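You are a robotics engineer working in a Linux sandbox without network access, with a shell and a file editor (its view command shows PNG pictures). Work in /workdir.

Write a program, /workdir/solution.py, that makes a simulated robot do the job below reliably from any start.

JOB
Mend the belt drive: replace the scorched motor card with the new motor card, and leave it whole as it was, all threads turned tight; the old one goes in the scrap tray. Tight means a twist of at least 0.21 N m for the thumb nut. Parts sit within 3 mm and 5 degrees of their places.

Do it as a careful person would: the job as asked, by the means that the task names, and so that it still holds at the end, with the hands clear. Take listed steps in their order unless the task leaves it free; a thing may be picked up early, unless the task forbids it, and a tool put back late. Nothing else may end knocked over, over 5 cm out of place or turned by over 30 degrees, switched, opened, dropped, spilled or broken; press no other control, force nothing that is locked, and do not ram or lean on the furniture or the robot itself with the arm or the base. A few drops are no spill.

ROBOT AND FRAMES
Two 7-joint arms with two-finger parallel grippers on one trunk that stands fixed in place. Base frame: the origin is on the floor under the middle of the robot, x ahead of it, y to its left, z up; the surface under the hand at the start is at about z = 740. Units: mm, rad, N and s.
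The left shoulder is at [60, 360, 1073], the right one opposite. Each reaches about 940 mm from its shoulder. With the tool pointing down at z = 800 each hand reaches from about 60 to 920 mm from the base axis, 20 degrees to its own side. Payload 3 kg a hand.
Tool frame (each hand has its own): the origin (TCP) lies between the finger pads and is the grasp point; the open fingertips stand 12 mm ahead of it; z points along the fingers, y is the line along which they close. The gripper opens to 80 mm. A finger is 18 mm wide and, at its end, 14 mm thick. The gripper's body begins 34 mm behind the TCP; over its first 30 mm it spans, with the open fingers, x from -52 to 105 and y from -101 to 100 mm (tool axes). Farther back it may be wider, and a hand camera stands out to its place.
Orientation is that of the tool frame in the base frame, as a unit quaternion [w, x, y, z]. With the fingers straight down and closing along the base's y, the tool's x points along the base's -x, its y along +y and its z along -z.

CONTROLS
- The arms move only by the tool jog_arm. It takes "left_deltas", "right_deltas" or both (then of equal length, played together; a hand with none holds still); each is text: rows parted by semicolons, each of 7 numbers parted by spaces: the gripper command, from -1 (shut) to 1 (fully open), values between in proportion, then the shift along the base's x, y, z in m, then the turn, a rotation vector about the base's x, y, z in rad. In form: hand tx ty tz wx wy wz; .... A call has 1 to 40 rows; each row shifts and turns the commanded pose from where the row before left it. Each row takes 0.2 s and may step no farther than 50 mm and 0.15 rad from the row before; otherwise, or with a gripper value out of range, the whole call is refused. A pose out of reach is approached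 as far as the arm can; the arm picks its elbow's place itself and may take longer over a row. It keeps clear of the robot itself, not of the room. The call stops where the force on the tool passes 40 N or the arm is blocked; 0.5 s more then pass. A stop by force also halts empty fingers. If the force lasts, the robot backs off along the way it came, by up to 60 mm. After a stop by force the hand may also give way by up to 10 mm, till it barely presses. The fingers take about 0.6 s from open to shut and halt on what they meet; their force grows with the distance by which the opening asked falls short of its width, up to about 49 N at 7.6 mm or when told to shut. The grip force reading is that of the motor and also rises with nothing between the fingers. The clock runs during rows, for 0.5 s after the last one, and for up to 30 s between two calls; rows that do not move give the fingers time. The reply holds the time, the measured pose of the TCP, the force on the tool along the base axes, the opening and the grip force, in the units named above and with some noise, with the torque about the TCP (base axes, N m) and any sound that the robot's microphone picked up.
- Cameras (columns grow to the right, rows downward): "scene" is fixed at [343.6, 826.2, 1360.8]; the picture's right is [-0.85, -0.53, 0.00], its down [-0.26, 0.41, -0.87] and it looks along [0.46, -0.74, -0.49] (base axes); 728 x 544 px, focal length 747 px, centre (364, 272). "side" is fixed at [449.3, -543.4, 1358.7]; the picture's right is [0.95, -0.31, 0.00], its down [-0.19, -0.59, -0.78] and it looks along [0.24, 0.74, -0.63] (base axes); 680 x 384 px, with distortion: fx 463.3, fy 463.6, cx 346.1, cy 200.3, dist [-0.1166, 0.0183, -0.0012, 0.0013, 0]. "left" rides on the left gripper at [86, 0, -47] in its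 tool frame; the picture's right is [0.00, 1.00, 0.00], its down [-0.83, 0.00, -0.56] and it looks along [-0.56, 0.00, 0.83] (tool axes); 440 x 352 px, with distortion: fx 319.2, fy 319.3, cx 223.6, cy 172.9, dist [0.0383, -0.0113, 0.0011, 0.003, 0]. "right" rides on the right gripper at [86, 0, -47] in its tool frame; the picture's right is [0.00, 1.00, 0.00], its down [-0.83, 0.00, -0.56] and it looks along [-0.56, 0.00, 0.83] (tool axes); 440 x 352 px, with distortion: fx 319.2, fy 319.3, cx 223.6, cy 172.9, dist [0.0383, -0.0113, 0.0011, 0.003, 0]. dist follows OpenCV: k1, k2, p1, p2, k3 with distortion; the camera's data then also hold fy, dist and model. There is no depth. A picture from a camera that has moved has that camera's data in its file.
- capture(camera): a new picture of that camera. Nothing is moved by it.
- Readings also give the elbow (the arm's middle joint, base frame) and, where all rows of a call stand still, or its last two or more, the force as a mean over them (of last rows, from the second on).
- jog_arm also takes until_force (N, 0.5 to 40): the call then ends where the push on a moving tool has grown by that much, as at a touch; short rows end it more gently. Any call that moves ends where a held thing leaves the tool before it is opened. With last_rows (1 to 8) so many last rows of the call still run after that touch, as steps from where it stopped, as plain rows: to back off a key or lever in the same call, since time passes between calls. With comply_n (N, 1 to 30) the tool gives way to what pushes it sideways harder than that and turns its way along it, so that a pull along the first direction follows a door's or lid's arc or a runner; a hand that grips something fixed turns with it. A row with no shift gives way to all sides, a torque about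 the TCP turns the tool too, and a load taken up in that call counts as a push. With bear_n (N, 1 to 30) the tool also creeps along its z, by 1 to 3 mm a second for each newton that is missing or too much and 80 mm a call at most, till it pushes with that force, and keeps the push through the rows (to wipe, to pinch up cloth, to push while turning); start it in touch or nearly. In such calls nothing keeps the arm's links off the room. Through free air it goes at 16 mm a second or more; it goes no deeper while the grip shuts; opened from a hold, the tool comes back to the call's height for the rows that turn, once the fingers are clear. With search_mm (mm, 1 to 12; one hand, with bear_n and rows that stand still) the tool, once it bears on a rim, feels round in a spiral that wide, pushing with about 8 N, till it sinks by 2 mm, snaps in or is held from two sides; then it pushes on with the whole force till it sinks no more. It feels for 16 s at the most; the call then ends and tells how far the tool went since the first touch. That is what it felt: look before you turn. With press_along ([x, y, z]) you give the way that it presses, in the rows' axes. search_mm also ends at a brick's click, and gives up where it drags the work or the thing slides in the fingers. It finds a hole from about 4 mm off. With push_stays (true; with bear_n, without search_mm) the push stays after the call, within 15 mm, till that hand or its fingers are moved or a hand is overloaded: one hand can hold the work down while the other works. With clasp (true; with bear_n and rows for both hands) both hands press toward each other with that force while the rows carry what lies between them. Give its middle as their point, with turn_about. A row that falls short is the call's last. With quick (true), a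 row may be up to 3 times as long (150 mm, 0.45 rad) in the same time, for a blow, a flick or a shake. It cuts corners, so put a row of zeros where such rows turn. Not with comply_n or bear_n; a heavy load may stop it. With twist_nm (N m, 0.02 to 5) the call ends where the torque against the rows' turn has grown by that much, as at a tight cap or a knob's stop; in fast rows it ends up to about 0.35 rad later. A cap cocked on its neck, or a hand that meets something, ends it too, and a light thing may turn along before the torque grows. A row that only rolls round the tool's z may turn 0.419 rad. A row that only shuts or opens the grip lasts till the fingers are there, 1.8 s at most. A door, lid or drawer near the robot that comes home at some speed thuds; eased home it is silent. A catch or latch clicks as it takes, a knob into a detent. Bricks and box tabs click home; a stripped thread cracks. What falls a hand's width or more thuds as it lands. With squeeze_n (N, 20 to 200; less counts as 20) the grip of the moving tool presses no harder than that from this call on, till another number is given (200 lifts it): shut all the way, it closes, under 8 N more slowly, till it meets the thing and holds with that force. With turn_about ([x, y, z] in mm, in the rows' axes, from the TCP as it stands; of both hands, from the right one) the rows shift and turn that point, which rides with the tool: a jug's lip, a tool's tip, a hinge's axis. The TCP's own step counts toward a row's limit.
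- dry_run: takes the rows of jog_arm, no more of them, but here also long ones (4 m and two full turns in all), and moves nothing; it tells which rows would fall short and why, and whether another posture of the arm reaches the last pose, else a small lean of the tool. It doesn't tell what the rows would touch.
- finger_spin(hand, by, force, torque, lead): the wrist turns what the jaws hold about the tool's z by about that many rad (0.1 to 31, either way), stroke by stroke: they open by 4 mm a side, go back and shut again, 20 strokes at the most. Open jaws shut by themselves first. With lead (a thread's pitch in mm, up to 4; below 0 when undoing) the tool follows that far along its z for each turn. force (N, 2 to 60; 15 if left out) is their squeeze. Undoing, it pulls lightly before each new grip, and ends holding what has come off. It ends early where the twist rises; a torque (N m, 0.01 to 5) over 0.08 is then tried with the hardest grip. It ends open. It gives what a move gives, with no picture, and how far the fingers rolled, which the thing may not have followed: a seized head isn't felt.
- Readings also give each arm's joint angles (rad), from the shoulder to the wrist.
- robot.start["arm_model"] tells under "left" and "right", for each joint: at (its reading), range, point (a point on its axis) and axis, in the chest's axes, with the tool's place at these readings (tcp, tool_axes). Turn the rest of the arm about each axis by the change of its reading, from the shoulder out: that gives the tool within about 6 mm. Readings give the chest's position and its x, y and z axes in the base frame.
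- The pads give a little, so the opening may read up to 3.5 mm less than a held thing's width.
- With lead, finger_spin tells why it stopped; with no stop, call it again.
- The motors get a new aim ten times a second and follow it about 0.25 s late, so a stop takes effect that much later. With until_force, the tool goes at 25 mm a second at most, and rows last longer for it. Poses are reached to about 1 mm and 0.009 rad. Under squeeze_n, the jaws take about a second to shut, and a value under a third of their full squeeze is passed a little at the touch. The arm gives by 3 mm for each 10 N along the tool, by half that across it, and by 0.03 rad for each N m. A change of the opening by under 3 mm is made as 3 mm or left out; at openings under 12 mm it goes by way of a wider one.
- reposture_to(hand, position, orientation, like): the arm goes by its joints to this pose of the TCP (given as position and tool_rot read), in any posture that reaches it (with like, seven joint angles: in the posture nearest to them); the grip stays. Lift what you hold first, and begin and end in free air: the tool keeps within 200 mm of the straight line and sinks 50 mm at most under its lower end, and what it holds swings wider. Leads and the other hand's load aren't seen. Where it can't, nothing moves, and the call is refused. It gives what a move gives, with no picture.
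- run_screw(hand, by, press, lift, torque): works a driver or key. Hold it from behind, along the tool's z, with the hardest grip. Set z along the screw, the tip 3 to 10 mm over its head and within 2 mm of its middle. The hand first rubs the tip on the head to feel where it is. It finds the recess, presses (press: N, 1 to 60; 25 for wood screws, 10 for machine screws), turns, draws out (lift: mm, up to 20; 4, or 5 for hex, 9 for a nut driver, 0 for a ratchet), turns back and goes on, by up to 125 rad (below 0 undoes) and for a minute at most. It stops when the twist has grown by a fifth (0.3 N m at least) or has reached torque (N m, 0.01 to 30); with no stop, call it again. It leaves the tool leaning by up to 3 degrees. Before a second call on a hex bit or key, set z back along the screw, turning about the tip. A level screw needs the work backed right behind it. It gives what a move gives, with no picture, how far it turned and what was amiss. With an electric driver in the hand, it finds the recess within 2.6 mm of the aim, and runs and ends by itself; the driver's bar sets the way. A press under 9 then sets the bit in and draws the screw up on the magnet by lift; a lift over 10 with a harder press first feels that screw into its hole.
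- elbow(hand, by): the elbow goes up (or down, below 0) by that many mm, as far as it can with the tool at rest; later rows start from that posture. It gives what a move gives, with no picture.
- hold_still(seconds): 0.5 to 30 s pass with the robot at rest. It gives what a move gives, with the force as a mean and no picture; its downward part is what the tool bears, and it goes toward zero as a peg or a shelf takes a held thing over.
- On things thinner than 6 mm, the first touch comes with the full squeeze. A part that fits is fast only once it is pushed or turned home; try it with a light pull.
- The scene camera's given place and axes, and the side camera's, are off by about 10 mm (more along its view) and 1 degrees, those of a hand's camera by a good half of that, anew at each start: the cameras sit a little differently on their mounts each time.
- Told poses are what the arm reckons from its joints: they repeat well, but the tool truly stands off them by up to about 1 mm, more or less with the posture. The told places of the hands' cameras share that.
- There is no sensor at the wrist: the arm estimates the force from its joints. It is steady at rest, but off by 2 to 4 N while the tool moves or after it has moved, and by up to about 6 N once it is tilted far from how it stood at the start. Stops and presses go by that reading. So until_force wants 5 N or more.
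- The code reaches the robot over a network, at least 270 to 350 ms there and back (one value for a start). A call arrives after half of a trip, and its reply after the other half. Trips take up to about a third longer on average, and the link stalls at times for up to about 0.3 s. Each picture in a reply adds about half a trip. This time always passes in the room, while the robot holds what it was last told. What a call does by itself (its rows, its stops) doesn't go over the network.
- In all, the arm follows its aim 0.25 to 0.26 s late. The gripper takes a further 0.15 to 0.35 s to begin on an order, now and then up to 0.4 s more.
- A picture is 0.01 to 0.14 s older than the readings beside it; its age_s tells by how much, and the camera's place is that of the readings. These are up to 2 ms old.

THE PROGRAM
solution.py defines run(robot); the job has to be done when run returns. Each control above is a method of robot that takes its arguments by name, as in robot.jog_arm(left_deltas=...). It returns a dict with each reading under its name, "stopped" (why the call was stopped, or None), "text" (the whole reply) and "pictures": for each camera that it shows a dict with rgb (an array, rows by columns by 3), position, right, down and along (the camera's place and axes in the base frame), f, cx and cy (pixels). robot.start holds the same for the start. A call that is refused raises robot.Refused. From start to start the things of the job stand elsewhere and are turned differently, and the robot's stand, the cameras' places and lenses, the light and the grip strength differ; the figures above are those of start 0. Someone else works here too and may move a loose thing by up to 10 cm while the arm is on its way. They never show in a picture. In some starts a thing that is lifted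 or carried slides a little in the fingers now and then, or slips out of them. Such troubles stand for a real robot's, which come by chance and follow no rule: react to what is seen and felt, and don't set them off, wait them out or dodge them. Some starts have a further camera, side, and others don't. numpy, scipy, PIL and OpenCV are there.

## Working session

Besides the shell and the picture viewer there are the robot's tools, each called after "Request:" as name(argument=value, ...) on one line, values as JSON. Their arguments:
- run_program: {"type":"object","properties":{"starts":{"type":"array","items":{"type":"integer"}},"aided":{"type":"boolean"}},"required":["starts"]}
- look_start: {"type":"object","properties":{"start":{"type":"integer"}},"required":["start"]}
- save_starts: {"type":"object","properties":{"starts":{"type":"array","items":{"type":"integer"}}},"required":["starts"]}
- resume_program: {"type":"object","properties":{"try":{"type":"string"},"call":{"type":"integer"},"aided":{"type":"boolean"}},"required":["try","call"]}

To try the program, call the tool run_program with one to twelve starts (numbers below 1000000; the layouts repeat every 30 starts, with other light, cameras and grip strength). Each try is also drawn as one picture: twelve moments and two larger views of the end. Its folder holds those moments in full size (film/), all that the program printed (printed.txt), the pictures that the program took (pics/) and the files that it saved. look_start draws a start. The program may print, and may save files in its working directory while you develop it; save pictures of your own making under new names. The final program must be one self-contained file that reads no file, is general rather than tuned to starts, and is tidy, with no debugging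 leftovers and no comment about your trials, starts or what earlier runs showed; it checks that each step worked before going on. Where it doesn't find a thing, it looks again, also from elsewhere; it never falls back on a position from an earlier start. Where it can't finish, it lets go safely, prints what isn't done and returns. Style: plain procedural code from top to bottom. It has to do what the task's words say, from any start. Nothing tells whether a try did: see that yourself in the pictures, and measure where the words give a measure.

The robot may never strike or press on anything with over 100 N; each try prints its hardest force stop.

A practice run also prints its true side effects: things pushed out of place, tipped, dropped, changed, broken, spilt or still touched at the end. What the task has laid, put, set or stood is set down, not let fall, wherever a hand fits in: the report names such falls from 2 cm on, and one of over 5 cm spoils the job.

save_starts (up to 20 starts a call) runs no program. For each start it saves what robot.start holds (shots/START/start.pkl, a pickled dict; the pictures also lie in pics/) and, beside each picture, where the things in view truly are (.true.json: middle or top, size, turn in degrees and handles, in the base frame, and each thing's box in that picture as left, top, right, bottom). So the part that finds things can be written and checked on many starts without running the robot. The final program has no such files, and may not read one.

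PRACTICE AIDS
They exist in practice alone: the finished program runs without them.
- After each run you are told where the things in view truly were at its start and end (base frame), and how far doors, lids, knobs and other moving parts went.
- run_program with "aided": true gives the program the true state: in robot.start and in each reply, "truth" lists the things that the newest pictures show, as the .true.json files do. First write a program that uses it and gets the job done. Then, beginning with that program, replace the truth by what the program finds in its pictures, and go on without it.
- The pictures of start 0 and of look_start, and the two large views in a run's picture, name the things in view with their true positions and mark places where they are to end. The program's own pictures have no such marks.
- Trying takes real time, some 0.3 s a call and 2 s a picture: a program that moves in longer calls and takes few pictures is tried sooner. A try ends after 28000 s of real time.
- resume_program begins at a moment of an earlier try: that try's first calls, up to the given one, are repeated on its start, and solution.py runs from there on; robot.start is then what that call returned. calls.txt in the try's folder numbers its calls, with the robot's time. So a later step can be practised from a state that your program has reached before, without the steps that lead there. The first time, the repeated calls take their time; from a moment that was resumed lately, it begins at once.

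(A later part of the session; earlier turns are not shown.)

```bash
cd /workdir; cat src/e_plan.py src/f_handle.py
```

```text
# ---------------------------------------------------------------- a map of the bench, and plans made on it

CELL = 4.0
GRID = np.stack(np.meshgrid(np.arange(380, 1200, CELL), np.arange(-660, 900, CELL), TABLE, indexing='ij'), -1)[:, :, 0]
bare, strange = np.zeros((2, *GRID.shape[:2]), bool)


def cells(points):
    at = np.round((points[..., :2] - GRID[0, 0, :2]) / CELL).astype(int)
    return np.clip(at[..., 0], 0, bare.shape[0] - 1), np.clip(at[..., 1], 0, bare.shape[1] - 1)


def grown(image, margin):
    size = 2 * int(round(margin / CELL)) + 1
    return cv2.dilate(image.astype(np.float32), cv2.getStructuringElement(cv2.MORPH_ELLIPSE, (size, size)))


def chart(view, things):
    """Notes where the picture shows the bare bench, and where it shows something other than these things."""
    seen = apply(inv(camera(view)), GRID)
    uv = pixels(view, seen)
    ok = open_to_view(view, uv, 3) & (seen[..., 2] > 50)
    known = np.any([render(view, t['shape'], inv(camera(view)) @ t['pose']) < 255 for t in things], 0)
    known = cv2.dilate(known.astype(np.uint8), np.ones((21, 21), np.uint8)) > 0
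    column, row = np.round(uv[ok]).astype(int).T
    green = view['colours'][row, column] == GREEN
    bare[ok] |= green
    strange[ok] |= ~green & ~known[row, column]
    for t in things:
        bare[grown(footprint(t['shape']['solids'], t['pose']), 16) > 0] = True


def distance_to(mask):
    return cv2.distanceTransform((~mask).astype(np.uint8), cv2.DIST_L2, 3) * CELL


def footprint(solids, T):
    mask = np.zeros(bare.shape, np.uint8)
    rows, columns = cells(apply(T, np.concatenate([s['corners'] for s in solids])))
    return cv2.fillConvexPoly(mask, cv2.convexHull(np.c_[columns, rows].astype(np.int32)), 1) > 0


def relief(placed):
    """Heights over the bench with these (solids, pose) on it. Off its edges, what is not known rises steeply."""
    (front, right), (_, left) = np.percentile(GRID[bare][::7, :2], (0.3, 99.7), axis=0)
    x, y = GRID[..., 0], GRID[..., 1]
    unknown = strange & ~bare & (x > front + 40) & (np.abs(y - right + 35) > 55) & (np.abs(y - left - 35) > 55)
    heights = np.minimum(np.cumsum(unknown, 0) * 3 * CELL, 270) * unknown
    for solids, T in placed:
        for s in solids:
            heights = np.maximum(heights, footprint([s], T) * (apply(T, s['corners'])[:, 2].max() - TABLE))
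    return heights


def lattice(solids, spacing=14.0):
    """Points that fill the solids' boxes."""
    boxes = [(s['corners'].min(0), s['corners'].max(0)) for s in solids]
    axes = [[np.linspace(a, b, int((b - a) / spacing) + 2) for a, b in zip(*ends)] for ends in boxes]
    return np.concatenate([np.stack(np.meshgrid(*a), -1).reshape(-1, 3) for a in axes])


def fingers(opening):
    return box(0, 0, 18, opening + 28, -12, 12, DARK)


HAND_POINTS = lattice(HAND)
FOREARM = np.array(list(product(range(-40, 250, 20), range(-60, 131, 20))))


def above(points, heights):
    return (points[:, 2] - TABLE > heights[cells(points)] + 5).all()


def hand_clear(T, heights):
    return above(apply(T, HAND_POINTS), heights)


def hand_fits(hand, T, heights, spare=4.0):
    """Whether the arm reaches T with the hand, the wrist and the forearm clear of everything."""
    if spare_reach(hand, T) <= spare or not hand_clear(T, heights):
        return False
    behind = T[:3, 3] - 207 * T[:3, 2]
    hinge = unit(np.cross(T[:3, 2], shoulder(hand) - behind))
    wrist = behind + 88 * np.cross(hinge, T[:3, 2])
    return above(wrist - 56 * Z + FOREARM @ [unit(shoulder(hand) - wrist), hinge], heights)


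def on_bench(but=None):
    return [t for t in THINGS if t['on'] is None and t is not but and t is not old_card]


def standing(*things):
    return [(t['shape']['solids'], t['pose']) for t in things]


def grips(thing):
    return [thing['grip'], frame(yaw=180) @ thing['grip']]


def between(A, B, t):
    return frame(*(1 - t) * A[:3, 3] + t * B[:3, 3], yaw_of(A) + t * wrap(yaw_of(B) - yaw_of(A)))


def plan_carry(start, end, others):
    """Stations along which the drive passes, just above the bench, without meeting anything."""
    blocked = (grown(relief(others), 8) > 0) & ~(grown(footprint(BASE, start) | footprint(BASE, end), 4) > 0)
    outline = lattice([box(0, 0, 180, 122, 0, 0, LIGHT)], 8)
    (x0, y0), (x1, y1) = start[:2, 3], end[:2, 3]
    ways = [[]] + [[frame(x + back, y, TABLE, yaw_of(T))] for back in (0, -40)
                   for x, y in ((x1, y0), (x0, y1), ((x0 + x1) / 2, (y0 + y1) / 2)) for T in (start, end)]
    for way in ways:
        stations = [start] + way + [end]
        poses = [between(A, B, t) for A, B in zip(stations, stations[1:]) for t in np.linspace(0, 1, 15)]
        if not any(blocked[cells(apply(T, outline))].any() for T in poses):
            return stations[1:]
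    return None


def plan_laying(hand, grasp, heights):
    """The tool frame at which the held card leans with its foot on the tray's floor, and how far it slants."""
    choices = product((0, 8, 16, 24), (25, 32, 18), (0, 12, -12), (0, 15, -15), (0, 180), (0, 180), (1, -1))
    for slant, lean, skew, along, side, flip, sign in choices:
        if (skew and along) or (sign < 0 and not slant):
            continue
        lift = 4 + 68.5 * np.sin(np.radians(slant))
        foot = tray['pose'] @ frame(yaw=side + skew) @ frame(along, 33, lift, roll=lean)
        T = foot @ frame(yaw=flip, pitch=sign * slant) @ inv(grasp)
        if hand_fits(hand, T, heights) and hand_clear(T @ frame(z=-30), heights):
            return T, slant
    return None, 90


def plan_scrapping(W):
    """The hand and grip that take the old card from the drive at W to the tray, with the laying and its slant."""
    heights = grown(relief([(CLOSED, W)] + standing(holder)), 16)
    plans = [(hand, grip, *plan_laying(hand, inv(grip), heights)) for hand, grip in zip(SIDE, grips(old_card))
             if spare_reach(hand, W @ old_card['seat'] @ grip) > 15]
    return min(plans, key=lambda plan: plan[3])


def pinch_on_tab():
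    """A grip on the ends of the new card's tab, in the holder's frame, leaning only as far as the reach asks."""
    pinches = []
    for back, skew, lean in product((2, 5, 8), (0, 7, -7), range(20, 56, 5)):
        corner = 12 * np.cos(np.radians(lean)) + 9 * np.sin(np.radians(lean))
        pinches.append(fingers_down(0, -back, HOLDER_Z + 60.5 + corner, 90 + skew, -lean))
    return max(pinches, key=lambda pinch: min(spare_reach('left', holder['pose'] @ pinch), 7))


def card_within_reach(H, heights, spare):
    return any(hand_fits('left', H @ frame(z=HOLDER_Z) @ grip, heights, spare) for grip in grips(new_card))


def plan_fetch(heights):
    """Where the holder has to stand for the new card to be taken from above."""
    H, pinch = holder['pose'], pinch_on_tab()
    if card_within_reach(H, heights, 8):
        return H
    outline = lattice(HOLDER[:1], 8)
    toward = wrap(bearing('left', H[:3, 3]) - yaw_of(H) - 90)
    headings = sorted((-15, -8, 0, 8, 15), key=lambda a: abs(a - toward))
    for distance, heading in product(range(30, 190, 10), headings):
        T = H @ frame(yaw=heading) @ frame(y=-distance) @ frame(yaw=-heading)
        if (card_within_reach(T, heights, 18) and not heights[cells(apply(T, outline))].any()
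                and hand_clear(T @ pinch, heights) and hand_clear(H @ pinch, heights)):
            return T
    return None


def plan_push(home, heights):
    """Tool frames between which the open fingertips push the empty holder as near to home as the arm reaches."""
    H, pushes = holder['pose'], []
    leans = [(90, -lean) for lean in (0, 12, 20)] + [(-90, lean) for lean in (12, 20)]
    for skew, (yaw, pitch) in product((0, 8, -8), leans):
        sine, cosine = abs(np.sin(np.radians(pitch))), np.cos(np.radians(pitch))
        pusher = frame(yaw=skew) @ fingers_down(0, -24 - 12 * sine - 9 * cosine, 2.5 + 12 * cosine + 9 * sine, yaw, pitch)
        start = H @ frame(y=-16) @ pusher
        for share in np.arange(1, 0.15, -0.05):
            end = between(H, home, share) @ pusher
            if hand_fits('left', start, heights) and hand_fits('left', end, heights):
                pushes.append((share, start, end))
                break
    return max(pushes, key=lambda push: push[0], default=(0, None, None))[1:]


def fill_bench(W, fetched, laying, margin, spread):
    """For each part a hand, a grip that also suits its seat in the drive at W, and a place on the bare bench."""
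    placed, plans = [(CLOSED, W), (holder['shape']['solids'], fetched)] + standing(tray), []
    shadow = [dict(corners=apply(laying, s['corners']) * [1, 1, 0] + [0, 0, TABLE + 1]) for s in HAND]
    elbow_room = [([cylinder(0, 0, 120, 0, 1, OTHER)], fetched), (shadow, np.eye(4))]
    ground = grown(~bare, 12) == 0
    places = GRID[::3, ::3][ground[::3, ::3]]
    for thing in PARKING_ORDER:
        heights = relief(placed + elbow_room if thing is cover else placed)
        cost = spread * np.abs(places[:, 1] - W[1, 3])
        if thing is cover or thing is plate:
            cost += places[:, 0]
        else:  # small parts lie back from the edge, with room for the hand all round them
            cost += np.abs(places[:, 0] - W[0, 3] - 10) - 2 * np.minimum(distance_to(heights > 90)[cells(places)], 180)
        free, heights = ground & (grown(heights, margin) == 0), grown(heights, 14)
        choices = [(hand, grip) for hand, grip in product(thing['hands'], grips(thing))
                   if spare_reach(hand, W @ thing['seat'] @ grip) > 10]
        options = ((hand, grip, T) for T in free_poses(floor_space(thing), places[np.argsort(cost)], free)
                   for hand, grip in choices if hand_fits(hand, T @ grip, heights, 25))
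        plans.append(next(options, None))
        if plans[-1] is None:
            return None
        placed.append((thing['shape']['solids'] + floor_space(thing), plans[-1][2]))
    return plans


def plan_parking(W, fetched, laying, margins):
    """Fills the bench from the drive outward, or else from its ends inward, with the widest margin that fits."""
    tries = (fill_bench(W, fetched, laying, margin, spread) for margin in margins for spread in (0.3, -0.3))
    return next(filter(None, tries), None)


def floor_space(thing):
    """What the thing and the open fingers round it cover, as a low slab."""
    corners = np.r_[thing['shape']['corners'], apply(thing['grip'], fingers(thing['opening'])['corners'])]
    low, high = corners.min(0)[:2], corners.max(0)[:2]
    return [box(*(low + high) / 2, *(high - low), 0, 1, OTHER)]


def free_poses(solids, places, free, yaws=(-90, 0, -45, -135, 180, 45)):
    outline, places = lattice(solids, 10), places[free[cells(places)]]
    fits = [free[cells(places[:, None] + apply(frame(yaw=yaw), outline))].all(1) for yaw in yaws]
    return (frame(*places[i], yaws[k]) for i, k in np.argwhere(np.transpose(fits)))


def work_spots(others):
    """Places for the drive, clear of the others, at which the left hand reaches its nuts and the card's slot."""
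    ground = (grown(~bare, 12) == 0) & (grown(relief(others), 20) == 0)
    outline = lattice(BASE, 8)
    spots = []
    for y, yaw in product(range(-80, 300, 20), (-90, -70, -110)):
        row = (frame(x, y, TABLE, yaw) for x in range(560, 780, 8))
        spots += islice((W for W in row if ground[cells(apply(W, outline))].all()), 0, 9, 4)
    return [W for W in spots if all(spare_reach('left', W @ t['seat'] @ t['grip']) > 15 for t in nuts + [new_card])]


def plan_side_step(thing):
    """A place for the drive that leaves a part on the bench much more room than it has now: one, or none."""
    def room(W):
        return min(distance_to(footprint(BASE, W))[cells(middle_of(thing))], 130)

    others, start = standing(holder, tray, thing), drive['pose']
    spots = sorted(work_spots(others), key=lambda W: 0.1 * sum(gap(start, W)) - room(W))
    return [W for W in spots if room(W) > room(start) + 30 and plan_carry(start, W, others)][:1]


def plan_work_spot():
    """A place for the drive within easy reach that leaves room for all the rest of the job."""
    spots = sorted(work_spots(standing(holder, tray)),
                   key=lambda W: W[0, 3] + 0.3 * abs(W[1, 3] - 40) + 2 * abs(yaw_of(W) + 90))
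    best, least_slant = None, 90
    for margin in (16, 10):
        for W in spots:
            fetched = plan_fetch(grown(relief([(CLOSED, W)] + standing(tray)), margin))
            if fetched is None or plan_carry(drive['pose'], W, standing(holder, tray)) is None:
                continue
            laying, slant = plan_scrapping(W)[2:]
            if slant < least_slant and plan_parking(W, fetched, laying, [margin]):
                best, least_slant = W, slant
            if least_slant <= 8:
                break
        if best is not None:
            return best
    raise Setback('there is no room on the bench to work on the drive')


# ---------------------------------------------------------------- finding things

SURE = 0.45
SURVEY = [('right', fingers_down(470, -200, 1150)), ('left', fingers_down(470, 520, 1150)),
          ('left', fingers_down(680, 330, 1130, 0, 15)), ('left', fingers_down(470, 150, 1150))]
SECOND_SURVEY = [('left', fingers_down(620, 0, 1150, 0, 10)), ('left', fingers_down(640, 560, 1130, -20, 10)),
                 ('right', fingers_down(640, -120, 1130, 20, 10)), ('right', fingers_down(560, -420, 1130, 0, 5))]


def middle_of(thing):
    return centre_of(thing['shape'], whereabouts(thing))


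def recognise(view, thing):
    """Looks for the thing close to where it is believed to be, and notes its exact pose."""
    T, quality = search(view, thing['shape'], [thing['pose']], 10)
    if quality > SURE:  # parallel edges can lock a fit a few mm off, so it is tried again from all sides
        starts = [T @ frame(*shift) for shift in ((0, 0), (4, 0), (-4, 0), (0, 4), (0, -4))]
        fits = [fit_resting([view], thing['shape'], S, (2, 1.5, 1)) for S in starts]
        thing['pose'] = max([(fits[0][0], fits[0][1] + 0.03)] + fits, key=lambda fitted: fitted[1])[0]
    return quality > SURE


def seek(views, thing):
    """Looks for the thing anywhere in the pictures. Labels are taken to face the robot."""
    size = np.ptp(thing['shape']['corners'], axis=0)
    heading = -90 if thing['pose'] is None else yaw_of(thing['pose'])
    best, best_merit = None, 0.0
    for level, view in product((0, -16, 16), views):  # an uncalibrated camera misjudges the distance
        if level and (best_merit > 0.7 or calibrated[view['hand']]):
            continue
        patches = blobs(view, thing['colours'], TABLE + size[2] / 2, 0.08 * size[0] * size[1], 3 * size @ size)
        places = [(point, 40) for point in patches[:5]] + ([] if thing['pose'] is None else [(thing['pose'][:3, 3], 110)])
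        for point, radius in places:
            guesses = [frame(*point[:2], TABLE + level, heading + a) for a in range(0, 180, 15)]
            T, quality = search(view, thing['shape'], guesses, radius)
            merit = quality * (1 + likeness(view, thing['shape'], T)[1]) / 2
            if quality > SURE - 0.05 and merit > best_merit:
                best, best_merit = moved(T, *-level * view['told'][:3, 2] / view['told'][2, 2]), merit
    if best is not None:
        thing['pose'] = frame(*best[:3, 3], heading + wrap(yaw_of(best) - heading, 180))
    return best is not None


def find(hand, thing):
    """Looks for a thing that is not where it should be: first round there, then all over the bench."""
    nearby = [] if thing['pose'] is None else [(hand, viewpoint(hand, middle_of(thing), 340, a)) for a in (0, 60, -60)]
    for eye, T in nearby + SECOND_SURVEY + SURVEY:
        if seek([view_from(eye, T)], thing):
            return
    raise Setback(f"the {thing['name']} is not to be seen")


def inspect(hand, thing, station):
    """Measures the thing from the tool frame that station() gives, following it if it has moved."""
    for _ in range(4):
        before = thing['pose']
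        view = view_from(hand, station())
        if not recognise(view, thing):
            find(hand, thing)
        elif gap(before, thing['pose'])[0] < 14:
            return view
    raise Setback(f"the {thing['name']} cannot be made out")


def look_over(hand, thing, distance=270):
    return inspect(hand, thing, lambda: viewpoint(hand, middle_of(thing), distance))


def calibrate_camera(hand):
    """Finds the camera's true seat on the hand from four or more views of the closed drive, turned and shifted."""
    shape, views, poses = drive['shape'], [], []
    for turn, aside in ((70, 0), (0, 70), (0, -70), (-70, 0), (-20, 55), (20, -55), (-100, 0)):
        aim = apply(frame(*middle_of(drive), bearing(hand, middle_of(drive))), aside * Y)
        view = view_from(hand, viewpoint(hand, aim, 240, turn * SIDE[hand]))
        guesses = [search(view, shape, [moved(drive['pose'], z=z)], 30)[0] for z in (-24, -12, 0, 12, 24)]
        T, quality = max((fit_free([view], shape, T) for T in guesses), key=lambda fitted: fitted[1])
        if quality > 0.7:
            views, poses = views + [view], poses + [T]
        if len(views) >= 4:
            T, quality = calibrate(views, shape, poses)
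            if quality > 0.8:
                drive['pose'], calibrated[hand] = at_height(T, TABLE), True
                return
            mount_error[hand] = np.eye(4)
    find(hand, drive)
    raise Setback(f'the {hand} camera could not be calibrated')


# ---------------------------------------------------------------- picking and placing

RING = [apply(frame(yaw=angle), X) for angle in (0, 180, 90, 270, 45, 225, 135, 315)]
OFFSETS = ([frame()] * 2 + [frame(*1.2 * way) for way in RING] + [frame(yaw=1.5), frame(yaw=-1.5)]
           + [frame(*2.4 * way) for way in RING])


def hover(hand, T):
    return at_height(T, max(T[2, 3] + 90, clear_height(hand, T) if T[2, 3] > TABLE + 60 else 0))


def descend(hand, thing, goal, opening):
    """From above, brings the open fingers round the thing."""
    go(hand, moved(goal, z=60), opening=opening)
    settle(hand, moved(goal, z=22))
    if not sink(hand, goal[2, 3], 3):
        thing['barred'].append(goal)
        raise Setback(f"the fingers did not get round the {thing['name']}")
    if not (thing['on'] or thing['glossy']) and likeness(photograph(hand), thing['shape'], thing['pose'])[0] < 0.1:
        raise Setback(f"the {thing['name']} is no longer between the fingers")


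def reach_for(hand, thing, grip):
    """Measures the thing from close above and brings the open fingers round it. Returns its pose."""
    if thing['on'] or thing is drive:
        view = inspect(hand, thing['on'] or thing, lambda: hover(hand, whereabouts(thing) @ grip))
    else:
        view = view_from(hand, hover(hand, thing['pose'] @ grip))
        if not recognise(view, thing):
            raise Setback(f"the {thing['name']} is no longer in its place")
    T = whereabouts(thing)
    if thing['on']:
        closer, quality = fit_resting([view], thing['shape'], T, (2, 1.5, 1))
        T = frame(*closer[:3, 3], yaw_of(T)) if quality > 0.6 and gap(T, closer)[0] < 3 else T
    descend(hand, thing, T @ grip, thing['opening'])
    return T


def grasp(hand, thing, grip, T, width):
    """Shuts the fingers on the thing that stands at T."""
    opening = jaws[hand]
    if abs(set_jaws(hand, 0, squeeze_n=thing['squeeze']) - width) > 3:
        set_jaws(hand, opening)
        raise Setback(f"the fingers missed the {thing['name']}")
    off = inv(pose_of(hand)) @ T @ grip
    slide = np.array([off[0, 3], 0, off[2, 3], 0, turn_between(np.eye(4), off)[1], 0])
    held[hand] = dict(thing=thing, grip=grip, width=width, slide=slide, grasp=nudge(slide) @ inv(grip))
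    thing['pose'] = T


def measure_grasp(hand):
    """Sees whether the load has slid in the fingers."""
    hold = held[hand]
    thing, slide = hold['thing'], hold['slide']
    if thing['fallen']:
        return
    view = photograph(hand, mask_load=False)

    def place(view, x):
        return inv(camera(view)) @ view['tool'] @ nudge(x) @ inv(hold['grip'])

    if thing['shape']['solids'] is CARD:
        match = match_card_ends(view, place(view, np.zeros(6)))
        if match:
            slide = solve([view], [match], place, slide, np.array([1, 0.01, 10, 0.01, 1, 0.01]))
    else:
        doubt, best = (0.2, 0.2, 5, 0.2, 0.2, 0.2) if thing['glossy'] else (4, 0.8, 4, 0.5, 4, 1), SURE - 0.05
        down = np.r_[-pose_of(hand)[2, :3], 0, 0, 0]
        for sunk, reaches in [(0, (2, 1.5, 1))] + [(sunk, (5, 4, 3, 2, 1)) for sunk in (0, 6, 12)]:
            x, quality = fit([view], thing['shape'], place, doubt, reaches, hold['slide'] + sunk * down)
            if quality > best + 0.05:
                slide, best = x, quality
    if np.abs(slide - hold['slide']).max() > thing['blur']:
        hold.update(slide=slide, grasp=nudge(slide) @ inv(hold['grip']))


def lift(hand, guided):
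    """Lifts the load clear, feeling its way over the first stretch."""
    thing = held[hand]['thing']
    carrier = thing['on']
    rest_on(thing, None)
    if feel(hand, guided, 22):
        rest_on(thing, carrier)
        let_go(hand)
        raise Setback(f"the {thing['name']} does not come away")
    go(hand, at_height(pose_of(hand), clear_height(hand, pose_of(hand))), pace=20)


def pick(hand, thing, grip):
    grasp(hand, thing, grip, reach_for(hand, thing, grip), thing['width'])
    lift(hand, thing['entry'] if thing['on'] else 10)
    measure_grasp(hand)


def lower(hand, target, carrier):
    """Lowers the load onto the target. In the drive it feels round for its way in where it is caught too high."""
    hold = held[hand]
    thing, goal = hold['thing'], target @ inv(hold['grasp'])
    entry, rests = (thing['entry'], thing['rests']) if carrier else (25, 0)
    travel(hand, at_height(goal, clear_height(hand, goal)))
    for offset in OFFSETS:
        measure_grasp(hand)
        goal = target @ offset @ inv(hold['grasp'])
        settle(hand, moved(goal, z=entry), 0.45 if carrier else 3)
        down = sink(hand, goal[2, 3] + rests - 2, 4.5)
        if carrier is None:
            thing['fallen'] |= not down
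            return
        if down and not link['reading']['stopped']:
            feel(hand, -5, pace=0.8)
        if down and pose_of(hand)[2, 3] > goal[2, 3] + rests - 5:
            return
        go(hand, moved(goal, z=entry), pace=10)
        if down:
            break
    raise Setback(f"the {thing['name']} does not come to rest in its place")


def put(hand, target, carrier=None):
    lower(hand, target, carrier)
    rest_on(held[hand]['thing'], carrier)
    let_go(hand)


def let_go(hand):
    """Opens the fingers where they are and lifts them clear."""
    set_jaws(hand, max(held[hand]['thing']['opening'], held[hand]['width'] + 5), squeeze_n=200)
    hand_over(hand)
    go(hand, moved(pose_of(hand), z=40), pace=15)
```

```bash
cd /workdir; cat src/g_rescue.py
```

```text
# ---------------------------------------------------------------- parts that have been moved or have fallen

FOUND = 0.53
LEANS = (0, 15, -15, 30, -23, 42)
TILTS = rolled(22, -22, 45, -45) + [frame(pitch=angle) for angle in (22, -22, 45, -45)]


def can_lie(thing, T, heights):
    """Whether the part could lie at T: over the bench, on something, and not inside another one of its colours."""
    shape, middle = thing['all_round'], centre_of(thing['shape'], T)
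    for twin in CASING + [old_card, new_card]:
        if twin is not thing and twin['colours'] == thing['colours'] and not twin['fallen']:
            point = apply(inv(whereabouts(twin)), middle)
            if any((s['normals'] @ point < s['offsets'] + 4).all() for s in twin['shape']['solids']):
                return False
    support = heights[footprint(shape['solids'], T)].max()
    return grown(bare, 16)[cells(middle)] > 0 and lowest(shape, T) < TABLE + support + 15


def confirm(views, view, shape, T):
    """Tests a pose found in one view against the others, on the bench and along the line of sight: (quality, pose)."""
    def alike(T):
        return np.array([max(likeness(v, shape, T)[0], 0) for v in views])

    ray = camera(view)[:3, 3] - centre_of(shape, T)
    raised = max((moved(T, *ray * rise / ray[2]) for rise in range(-36, 37, 6)), key=lambda S: alike(S).sum())
    seeing = [v for v, score in zip(views, alike(raised)) if score > 0.2]
    if len(seeing) < min(2, len(views)):
        return 0.0, T
    fits = [(*fit_free(seeing, shape, raised, (10, 10, 10, 15, 15, 15)), 0.0)]
    if lowest(shape, T) < TABLE + 1 and lowest(shape, raised) < TABLE + 13:
        fits.append((*fit_resting(seeing, shape, T), 0.06))
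    return max(((np.sqrt(edges * np.sort(alike(S))[-len(seeing):].mean()) + bonus, S) for S, edges, bonus in fits
                if lowest(shape, S) > TABLE - 2.5), key=lambda scored: scored[0], default=(0.0, T))


def locate(views, thing, postures, levels):
    """Looks for the part in these postures and near these heights over the bench: (quality, pose)."""
    shape, heights, found = thing['all_round'], surroundings(thing)[1], [(0.0, thing['pose'])]
    size = np.sort(np.ptp(shape['corners'], axis=0))
    for view, level in product(views, levels):
        patches = blobs(view, thing['colours'], TABLE + level + size[0] / 2, 0.3 * size[0] * size[1], 2 * size @ size)
        places = [(point, 30) for point in patches[:5]] + [(middle_of(thing), 110)] * (len(views) > 1)
        for (point, radius), posture in product(places, postures):
            yaws = range(0, 180 if 1 < tilt_of(posture) < 179 else thing['period'], 15)
            guesses = [laid_at(shape, frame(yaw=yaw) @ posture, *point[:2], TABLE + level) for yaw in yaws]
            T, quality = search(view, shape, guesses, radius, keep=1)
            if quality > 0.3:
                quality, T = confirm(views, view, shape, T)
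                if can_lie(thing, T, heights):
                    found.append((quality + 0.04 * (tilt_of(T) > 60), T))  # a part on its side shows more to bear out
        if max(quality for quality, _ in found) > 0.85:
            break
    return max(found, key=lambda scored: scored[0])


def nearer_hand(thing):
    """The hand that is nearer to the thing; one that is out already is let off a little."""
    return min(SIDE, key=lambda hand: np.linalg.norm(middle_of(thing) - shoulder(hand))
               - 150 * (gap(pose_of(hand), idle_pose(hand))[0] > 30))


def sits_at(thing, seat):
    """Whether the part is in that seat. A nut whose middle is over its stud can only be on it."""
    off, play = inv(seat) @ thing['pose'], 3 + 2 * thing['glossy']
    shift = centre_of(thing['shape'], off) - centre_of(thing['shape'], frame(z=thing['rests'] / 2))
    square = tilt_of(off) < 5 and abs(wrap(yaw_of(off), thing['period'])) < 8
    return np.hypot(*shift[:2]) < play and abs(shift[2]) < play + thing['rests'] / 2 and (square or thing['glossy'])


def look_round(thing):
    """Looks for the part from three sides round where it was last. Notes how it lies, and if it is in its seat."""
    hand = nearer_hand(thing)
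    views = [view_from(hand, viewpoint(hand, middle_of(thing), 320, turn * SIDE[hand])) for turn in (0, 70, -70)]
    quality, T = locate(views, thing, thing['postures'], (0, 60, 120))
    if quality < 0.7:
        better, leaning = locate(views, thing, TILTS, (0, 60, 120))
        if better > max(quality + 0.06 * (quality > FOUND), FOUND):
            quality, T = better, leaning
    if quality < FOUND:
        return False
    turn = yaw_of(thing['pose']) - yaw_of(T)
    thing.update(pose=T @ frame(yaw=turn - wrap(turn, thing['period'])), fallen=False)
    for carrier in [drive, holder] if thing is new_card else [drive]:
        if sits_at(thing, whereabouts(dict(thing, on=carrier))):
            rest_on(thing, carrier)
    return True


def find_part(thing):
    """Makes sure of where a loose part is, if need be by searching the whole bench."""
    hand = nearer_hand(thing)
    if not thing['fallen'] and recognise(view_from(hand, viewpoint(hand, middle_of(thing), 270)), thing):
        return
    if look_round(thing):
        return
    for eye, station in SECOND_SURVEY + SURVEY:
        quality, T = locate([view_from(eye, station)], thing, thing['postures'], [0])
        if quality > FOUND:
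            thing['pose'] = frame(*centre_of(thing['shape'], T)[:2], TABLE, yaw_of(thing['pose']))
            if look_round(thing):
                return
    raise Setback(f"the {thing['name']} is not to be seen")


def surroundings(thing):
    """The heights round the part: as they are, for the fingers, and widened, for the hand."""
    heights = relief(standing(*on_bench(thing)))
    return heights, grown(heights, 8)


def fingers_caught(T, opening, heights):
    """How many points of the open fingers would meet something on their way down to T."""
    pair = [box(0, side * (opening / 2 + 7), 18, 14, -30, 12, DARK) for side in (-1, 1)]
    points = apply(T, lattice(pair, 6))
    return (points[:, 2] - TABLE < heights[cells(points)]).sum()


def untried(thing, T):
    return all(gap(T, barred)[0] > 8 or gap(T, barred)[1] > 20 for barred in thing['barred'])


def plan_grip(thing, T, room):
    """A hand and a grip that suit the part as it stands at T and also suit its seat, or None."""
    if tilt_of(T) > 2 or not thing['hold']:
        return None
    for hand, grip in [thing['hold'], *product(thing['hands'], grips(thing))]:
        if (spare_reach(hand, drive['pose'] @ thing['seat'] @ grip) > 5 and hand_fits(hand, T @ grip, room[1], 8)
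                and not fingers_caught(T @ grip, thing['opening'], room[0]) and untried(thing, T @ grip)):
            return hand, grip
    return None


def pinches(thing, T, room):
    """Ways to take the part, lying at T, by a handle: hand, grip, width and the turn about its own axis in use."""
    found, floor = [], lowest(thing['all_round'], T) + 2
    for yaw, (point, axis, width), sign in product(range(0, 360, thing['period']), thing['handles'], (1, -1)):
        S = T @ frame(yaw=yaw)
        point, across = apply(S, point), sign * S[:3, :3] @ axis
        if abs(across[2]) > 0.6:
            continue
        heading, roll = np.degrees([np.arctan2(-across[0], across[1]), np.arcsin(across[2])])
        for lean in LEANS:
            P = frame(yaw=heading, roll=roll) @ fingers_down(pitch=lean)
            P = moved(P, *point[:2], max(point[2] - 8, floor) - apply(P, fingers(width)['corners'])[:, 2].min())
            hands = [hand for hand in SIDE if hand_fits(hand, P, room[1], 8)]
            if hands and untried(thing, P) and not fingers_caught(P, width + 4, room[0]):
                cost = fingers_caught(P, width + 14, room[0]) + abs(lean) / 50 + abs(roll) / 20 + gap(P, T)[0] / 100
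                found += [(cost, hand, inv(T) @ P, width, yaw) for hand in hands]
    return [pinch[1:] for pinch in sorted(found, key=lambda pinch: pinch[0])]


def vacancies(thing, room, roomy=False):
    """Free spots on the bench: the part's own place and those near it, or else the ones with most room round them."""
    reserved = [(t['shape']['solids'], t['place']) for t in PARKING_ORDER
                if t['on'] and t is not thing and new_card['on'] is not drive]
    free = (grown(~bare, 12) == 0) & (grown(relief(standing(*on_bench(thing)) + reserved), 12) == 0)
    own, places = thing['place'], GRID[::6, ::6].reshape(-1, 3)
    cost = np.linalg.norm(places - (thing['pose'] if own is None else own)[:3, 3], axis=1)
    if roomy:
        cost = 0.1 * cost + np.abs(places[:, 0] - 620) / 2 - np.minimum(distance_to(room[0] > 0)[cells(places)], 170)
    length, width, height = np.ptp(thing['shape']['corners'], axis=0)
    floor = [box(0, 0, length + 16, max(width, height) + 16, 0, 1, OTHER)]
    spots = list(islice(free_poses(floor, places[np.argsort(cost)], free, range(-180, 180, 45)), 0, 1800, 3))
    own_is_free = own is not None and not room[0][footprint(thing['shape']['solids'], own)].any()
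    return [own] + spots if own_is_free and not roomy else spots


def layings(hand, shape, grip, T, spots, room, drop=0):
    """The spots on which the hand can lay down its load, held as in T, each with the pose that goes with it."""
    if hand_clear(laid_at(shape, T, 0, 0, TABLE + drop) @ grip, np.zeros(bare.shape)):
        for spot in spots:
            target = laid_at(shape, spot @ T, *spot[:2, 3], spot[2, 3] + drop)
            if hand_fits(hand, target @ grip, room[1], 12):
                yield spot, target


def rescues(thing, T, posture, spots, room):
    """Ways to bring the part from T into the posture: hand, grip, width, where it is let go and where it then lies.

    Where the hand cannot lean far enough, a low part is let go a little short of its posture and tips into it.
    """
    shape, choices = thing['all_round'], pinches(thing, T, room)
    low = np.ptp(apply(posture, shape['corners'])[:, 2]) < 30
    for short, drop in [(0, 0)] + [(10, 0), (18, 0), (12, 9), (20, 9)] * int(low):
        for hand, grip, width, yaw in choices:
            S = posture @ frame(yaw=-yaw) if tilt_of(posture) else posture
            lean = attitude(hand, S @ grip)[0]
            angle = np.linalg.norm(lean)
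            if short <= angle < 66 + short and abs((S @ grip)[2, 1]) < 0.3:
                ways = layings(hand, shape, grip, turned(S, -lean * short / max(angle, 1)), spots, room, drop)
                for spot, target in islice(ways, 30):
                    yield hand, grip, width, target, laid_at(shape, spot @ S, *spot[:3, 3])


def last_moves(thing, T, spots, room):
    """Moves from T that stand the part ready on the bench, or bring the scorched card into the tray."""
    if thing is old_card:
        return rescues(thing, T, thing['postures'][1], [tray['pose'] @ frame(z=4, yaw=a) for a in (0, 180)], room)
    return (way for way in rescues(thing, T, frame(), spots, room) if plan_grip(thing, way[-1], room))


def first_move(thing, T, spots, room, more):
    """A move from T after which so many more, by way of other postures, end with one of the last moves."""
    if not more:
        return next(last_moves(thing, T, spots, room), None)
    steady = thing['postures'][1:] if thing['shape']['solids'] is CARD else thing['postures']
    ways = (way for posture in steady for way in islice(rescues(thing, T, posture, spots, room), 8))
    return next((way for way in ways if first_move(thing, way[-1], spots, room, more - 1)), None)


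def plan_rescue(thing, room):
    spots = vacancies(thing, room, roomy=tilt_of(thing['pose']) > 50)
    return next(filter(None, (first_move(thing, thing['pose'], spots, room, more) for more in range(3))), None)


def rescue(thing, hand, grip, width, target):
    """Takes the part where it lies, by this grip, and lets it go at the target."""
    goal = thing['pose'] @ grip
    travel(hand, hover(hand, goal))
    descend(hand, thing, goal, width + (6 if fingers_caught(goal, width + 12, surroundings(thing)[0]) else 12))
    thing['fallen'] = True
    grasp(hand, thing, grip, thing['pose'], width)
    lift(hand, 20 if thing['pose'][2, 3] < TABLE + 30 else 60)
    put(hand, target)


def pushers(thing, along):
    """Tool frames with the shut fingertips low behind the part, the most central and upright ones first."""
    middle, across = middle_of(thing), np.cross(Z, along)
    outline = apply(thing['pose'], lattice(thing['all_round']['solids'][:1], 4)) - middle
    for share, lean, turn in product((0, 0.35, -0.35, 0.7, -0.7), LEANS, range(0, 360, 90)):
        aside = share * np.abs(outline @ across).max()
        rear = (outline @ along)[np.abs(outline @ across - aside) < 18].min()
        P = fingers_down(yaw=np.degrees(np.arctan2(along[1], along[0])) + turn, pitch=lean)
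        yield laid_at(fingers(0), P, *(middle + aside * across + (rear - 21) * along)[:2], TABLE + 2.5)


def plan_shove(thing, room):
    """A hand, where its fingertips start, and a shift along the bench that pushes the part into the open."""
    T, solids = thing['pose'], thing['all_round']['solids']
    outline, own = apply(T, lattice(solids[:1], 6)), footprint(solids, T)
    free = own | ((room[0] == 0) & ((grown(~bare, 8) == 0) | (grown(own, 12) > 0)))
    space, heights = distance_to(room[0] > 45), grown(room[0], 4)
    shifts = [apply(frame(yaw=a), length * X) for length in (50, 90, 130) for a in range(0, 360, 10)]
    shifts.sort(key=lambda s: 0.3 * np.linalg.norm(s) + 0.3 * s[0] - min(space[cells(middle_of(thing) + s)], 130))
    for shift in shifts:
        if free[cells(outline + np.linspace(0, 1, 12)[:, None, None] * shift)].all():
            for P, hand in product(pushers(thing, unit(shift)), SIDE) if pinches(thing, moved(T, *shift), room) else []:
                way = (moved(P, *t * shift) for t in (0, 1, 0.5))
                if untried(thing, P) and all(hand_fits(hand, S, heights) and not fingers_caught(S, 0, heights) for S in way):
                    return hand, P, shift
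    return None


def shove(thing, hand, start, shift):
    """Pushes the part along the bench with the shut fingertips."""
    travel(hand, hover(hand, start), 0)
    settle(hand, moved(start, z=25))
    thing['fallen'] = True
    thing['barred'].append(start)
    if sink(hand, start[2, 3], 3):
        send(hand, route(hand, [moved(pose_of(hand), *shift)], 5), until_force=12)
        thing['pose'] = moved(thing['pose'], *(pose_of(hand) - start)[:2, 3])
    go(hand, moved(pose_of(hand), *-3 * unit(shift)[:2], 40), pace=15)


def make_ready(thing, may_lie=False):
    """Sees to it that a loose part is where the job can go on with it, and notes the hand and grip for it there.

    Where it may lie, a part that is found on the open bench is left alone. Tells whether it is to be taken.
    """
    if thing['on'] is cover or (thing['on'] and thing['fallen']):
        look_over(nearer_hand(drive), drive)
        thing['pose'] = whereabouts(thing)
        rest_on(thing, None)
    for _ in range(6):
        if thing['on'] is None:
            find_part(thing)
        if thing['on']:
            return True
        room, shape, T = surroundings(thing), thing['all_round'], thing['pose']
        if may_lie and lowest(shape, T) < TABLE + 2.5 and room[0][footprint(shape['solids'], T)].mean() < 3:
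            return False
        if hold := plan_grip(thing, T, room):
            thing['hold'] = hold
            return True
        if way := plan_rescue(thing, room):
            rescue(thing, *way[:4])
        elif lowest(shape, T) > TABLE + 3:
            break
        elif way := any(nut['tight'] for nut in nuts) and plan_side_step(thing):
            carry_drive(*way, thing)
        elif way := plan_shove(thing, room):
            shove(thing, *way)
        else:
            break
    thing.update(fallen=True, barred=[])
    raise Setback(f"the {thing['name']} cannot be taken where it lies")


def put_down(hand):
    """Sets a nut down on the cover, and any other load on its own place on the bench or the nearest free one."""
    thing, grasp = held[hand]['thing'], held[hand]['grasp']
    if thing['name'] == 'thumb nut' and not thing['fallen']:
        target, here = whereabouts(cover) @ thing['perch'], pose_of(hand)
        if gap(here, target)[0] < 60:
            go(hand, moved(here, *(target - here)[:2, 3], 10), pace=15)
        put(hand, target)
        return rest_on(thing, None if thing['fallen'] else cover)
    room, T = surroundings(thing), pose_of(hand) @ grasp if thing['fallen'] else frame()
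    for _, target in layings(hand, thing['all_round'], inv(grasp), T, vacancies(thing, room), room):
        if thing['fallen'] or plan_grip(thing, target, room):
            return put(hand, target)
    raise Setback(f"there is no room to put the {thing['name']} down")
```

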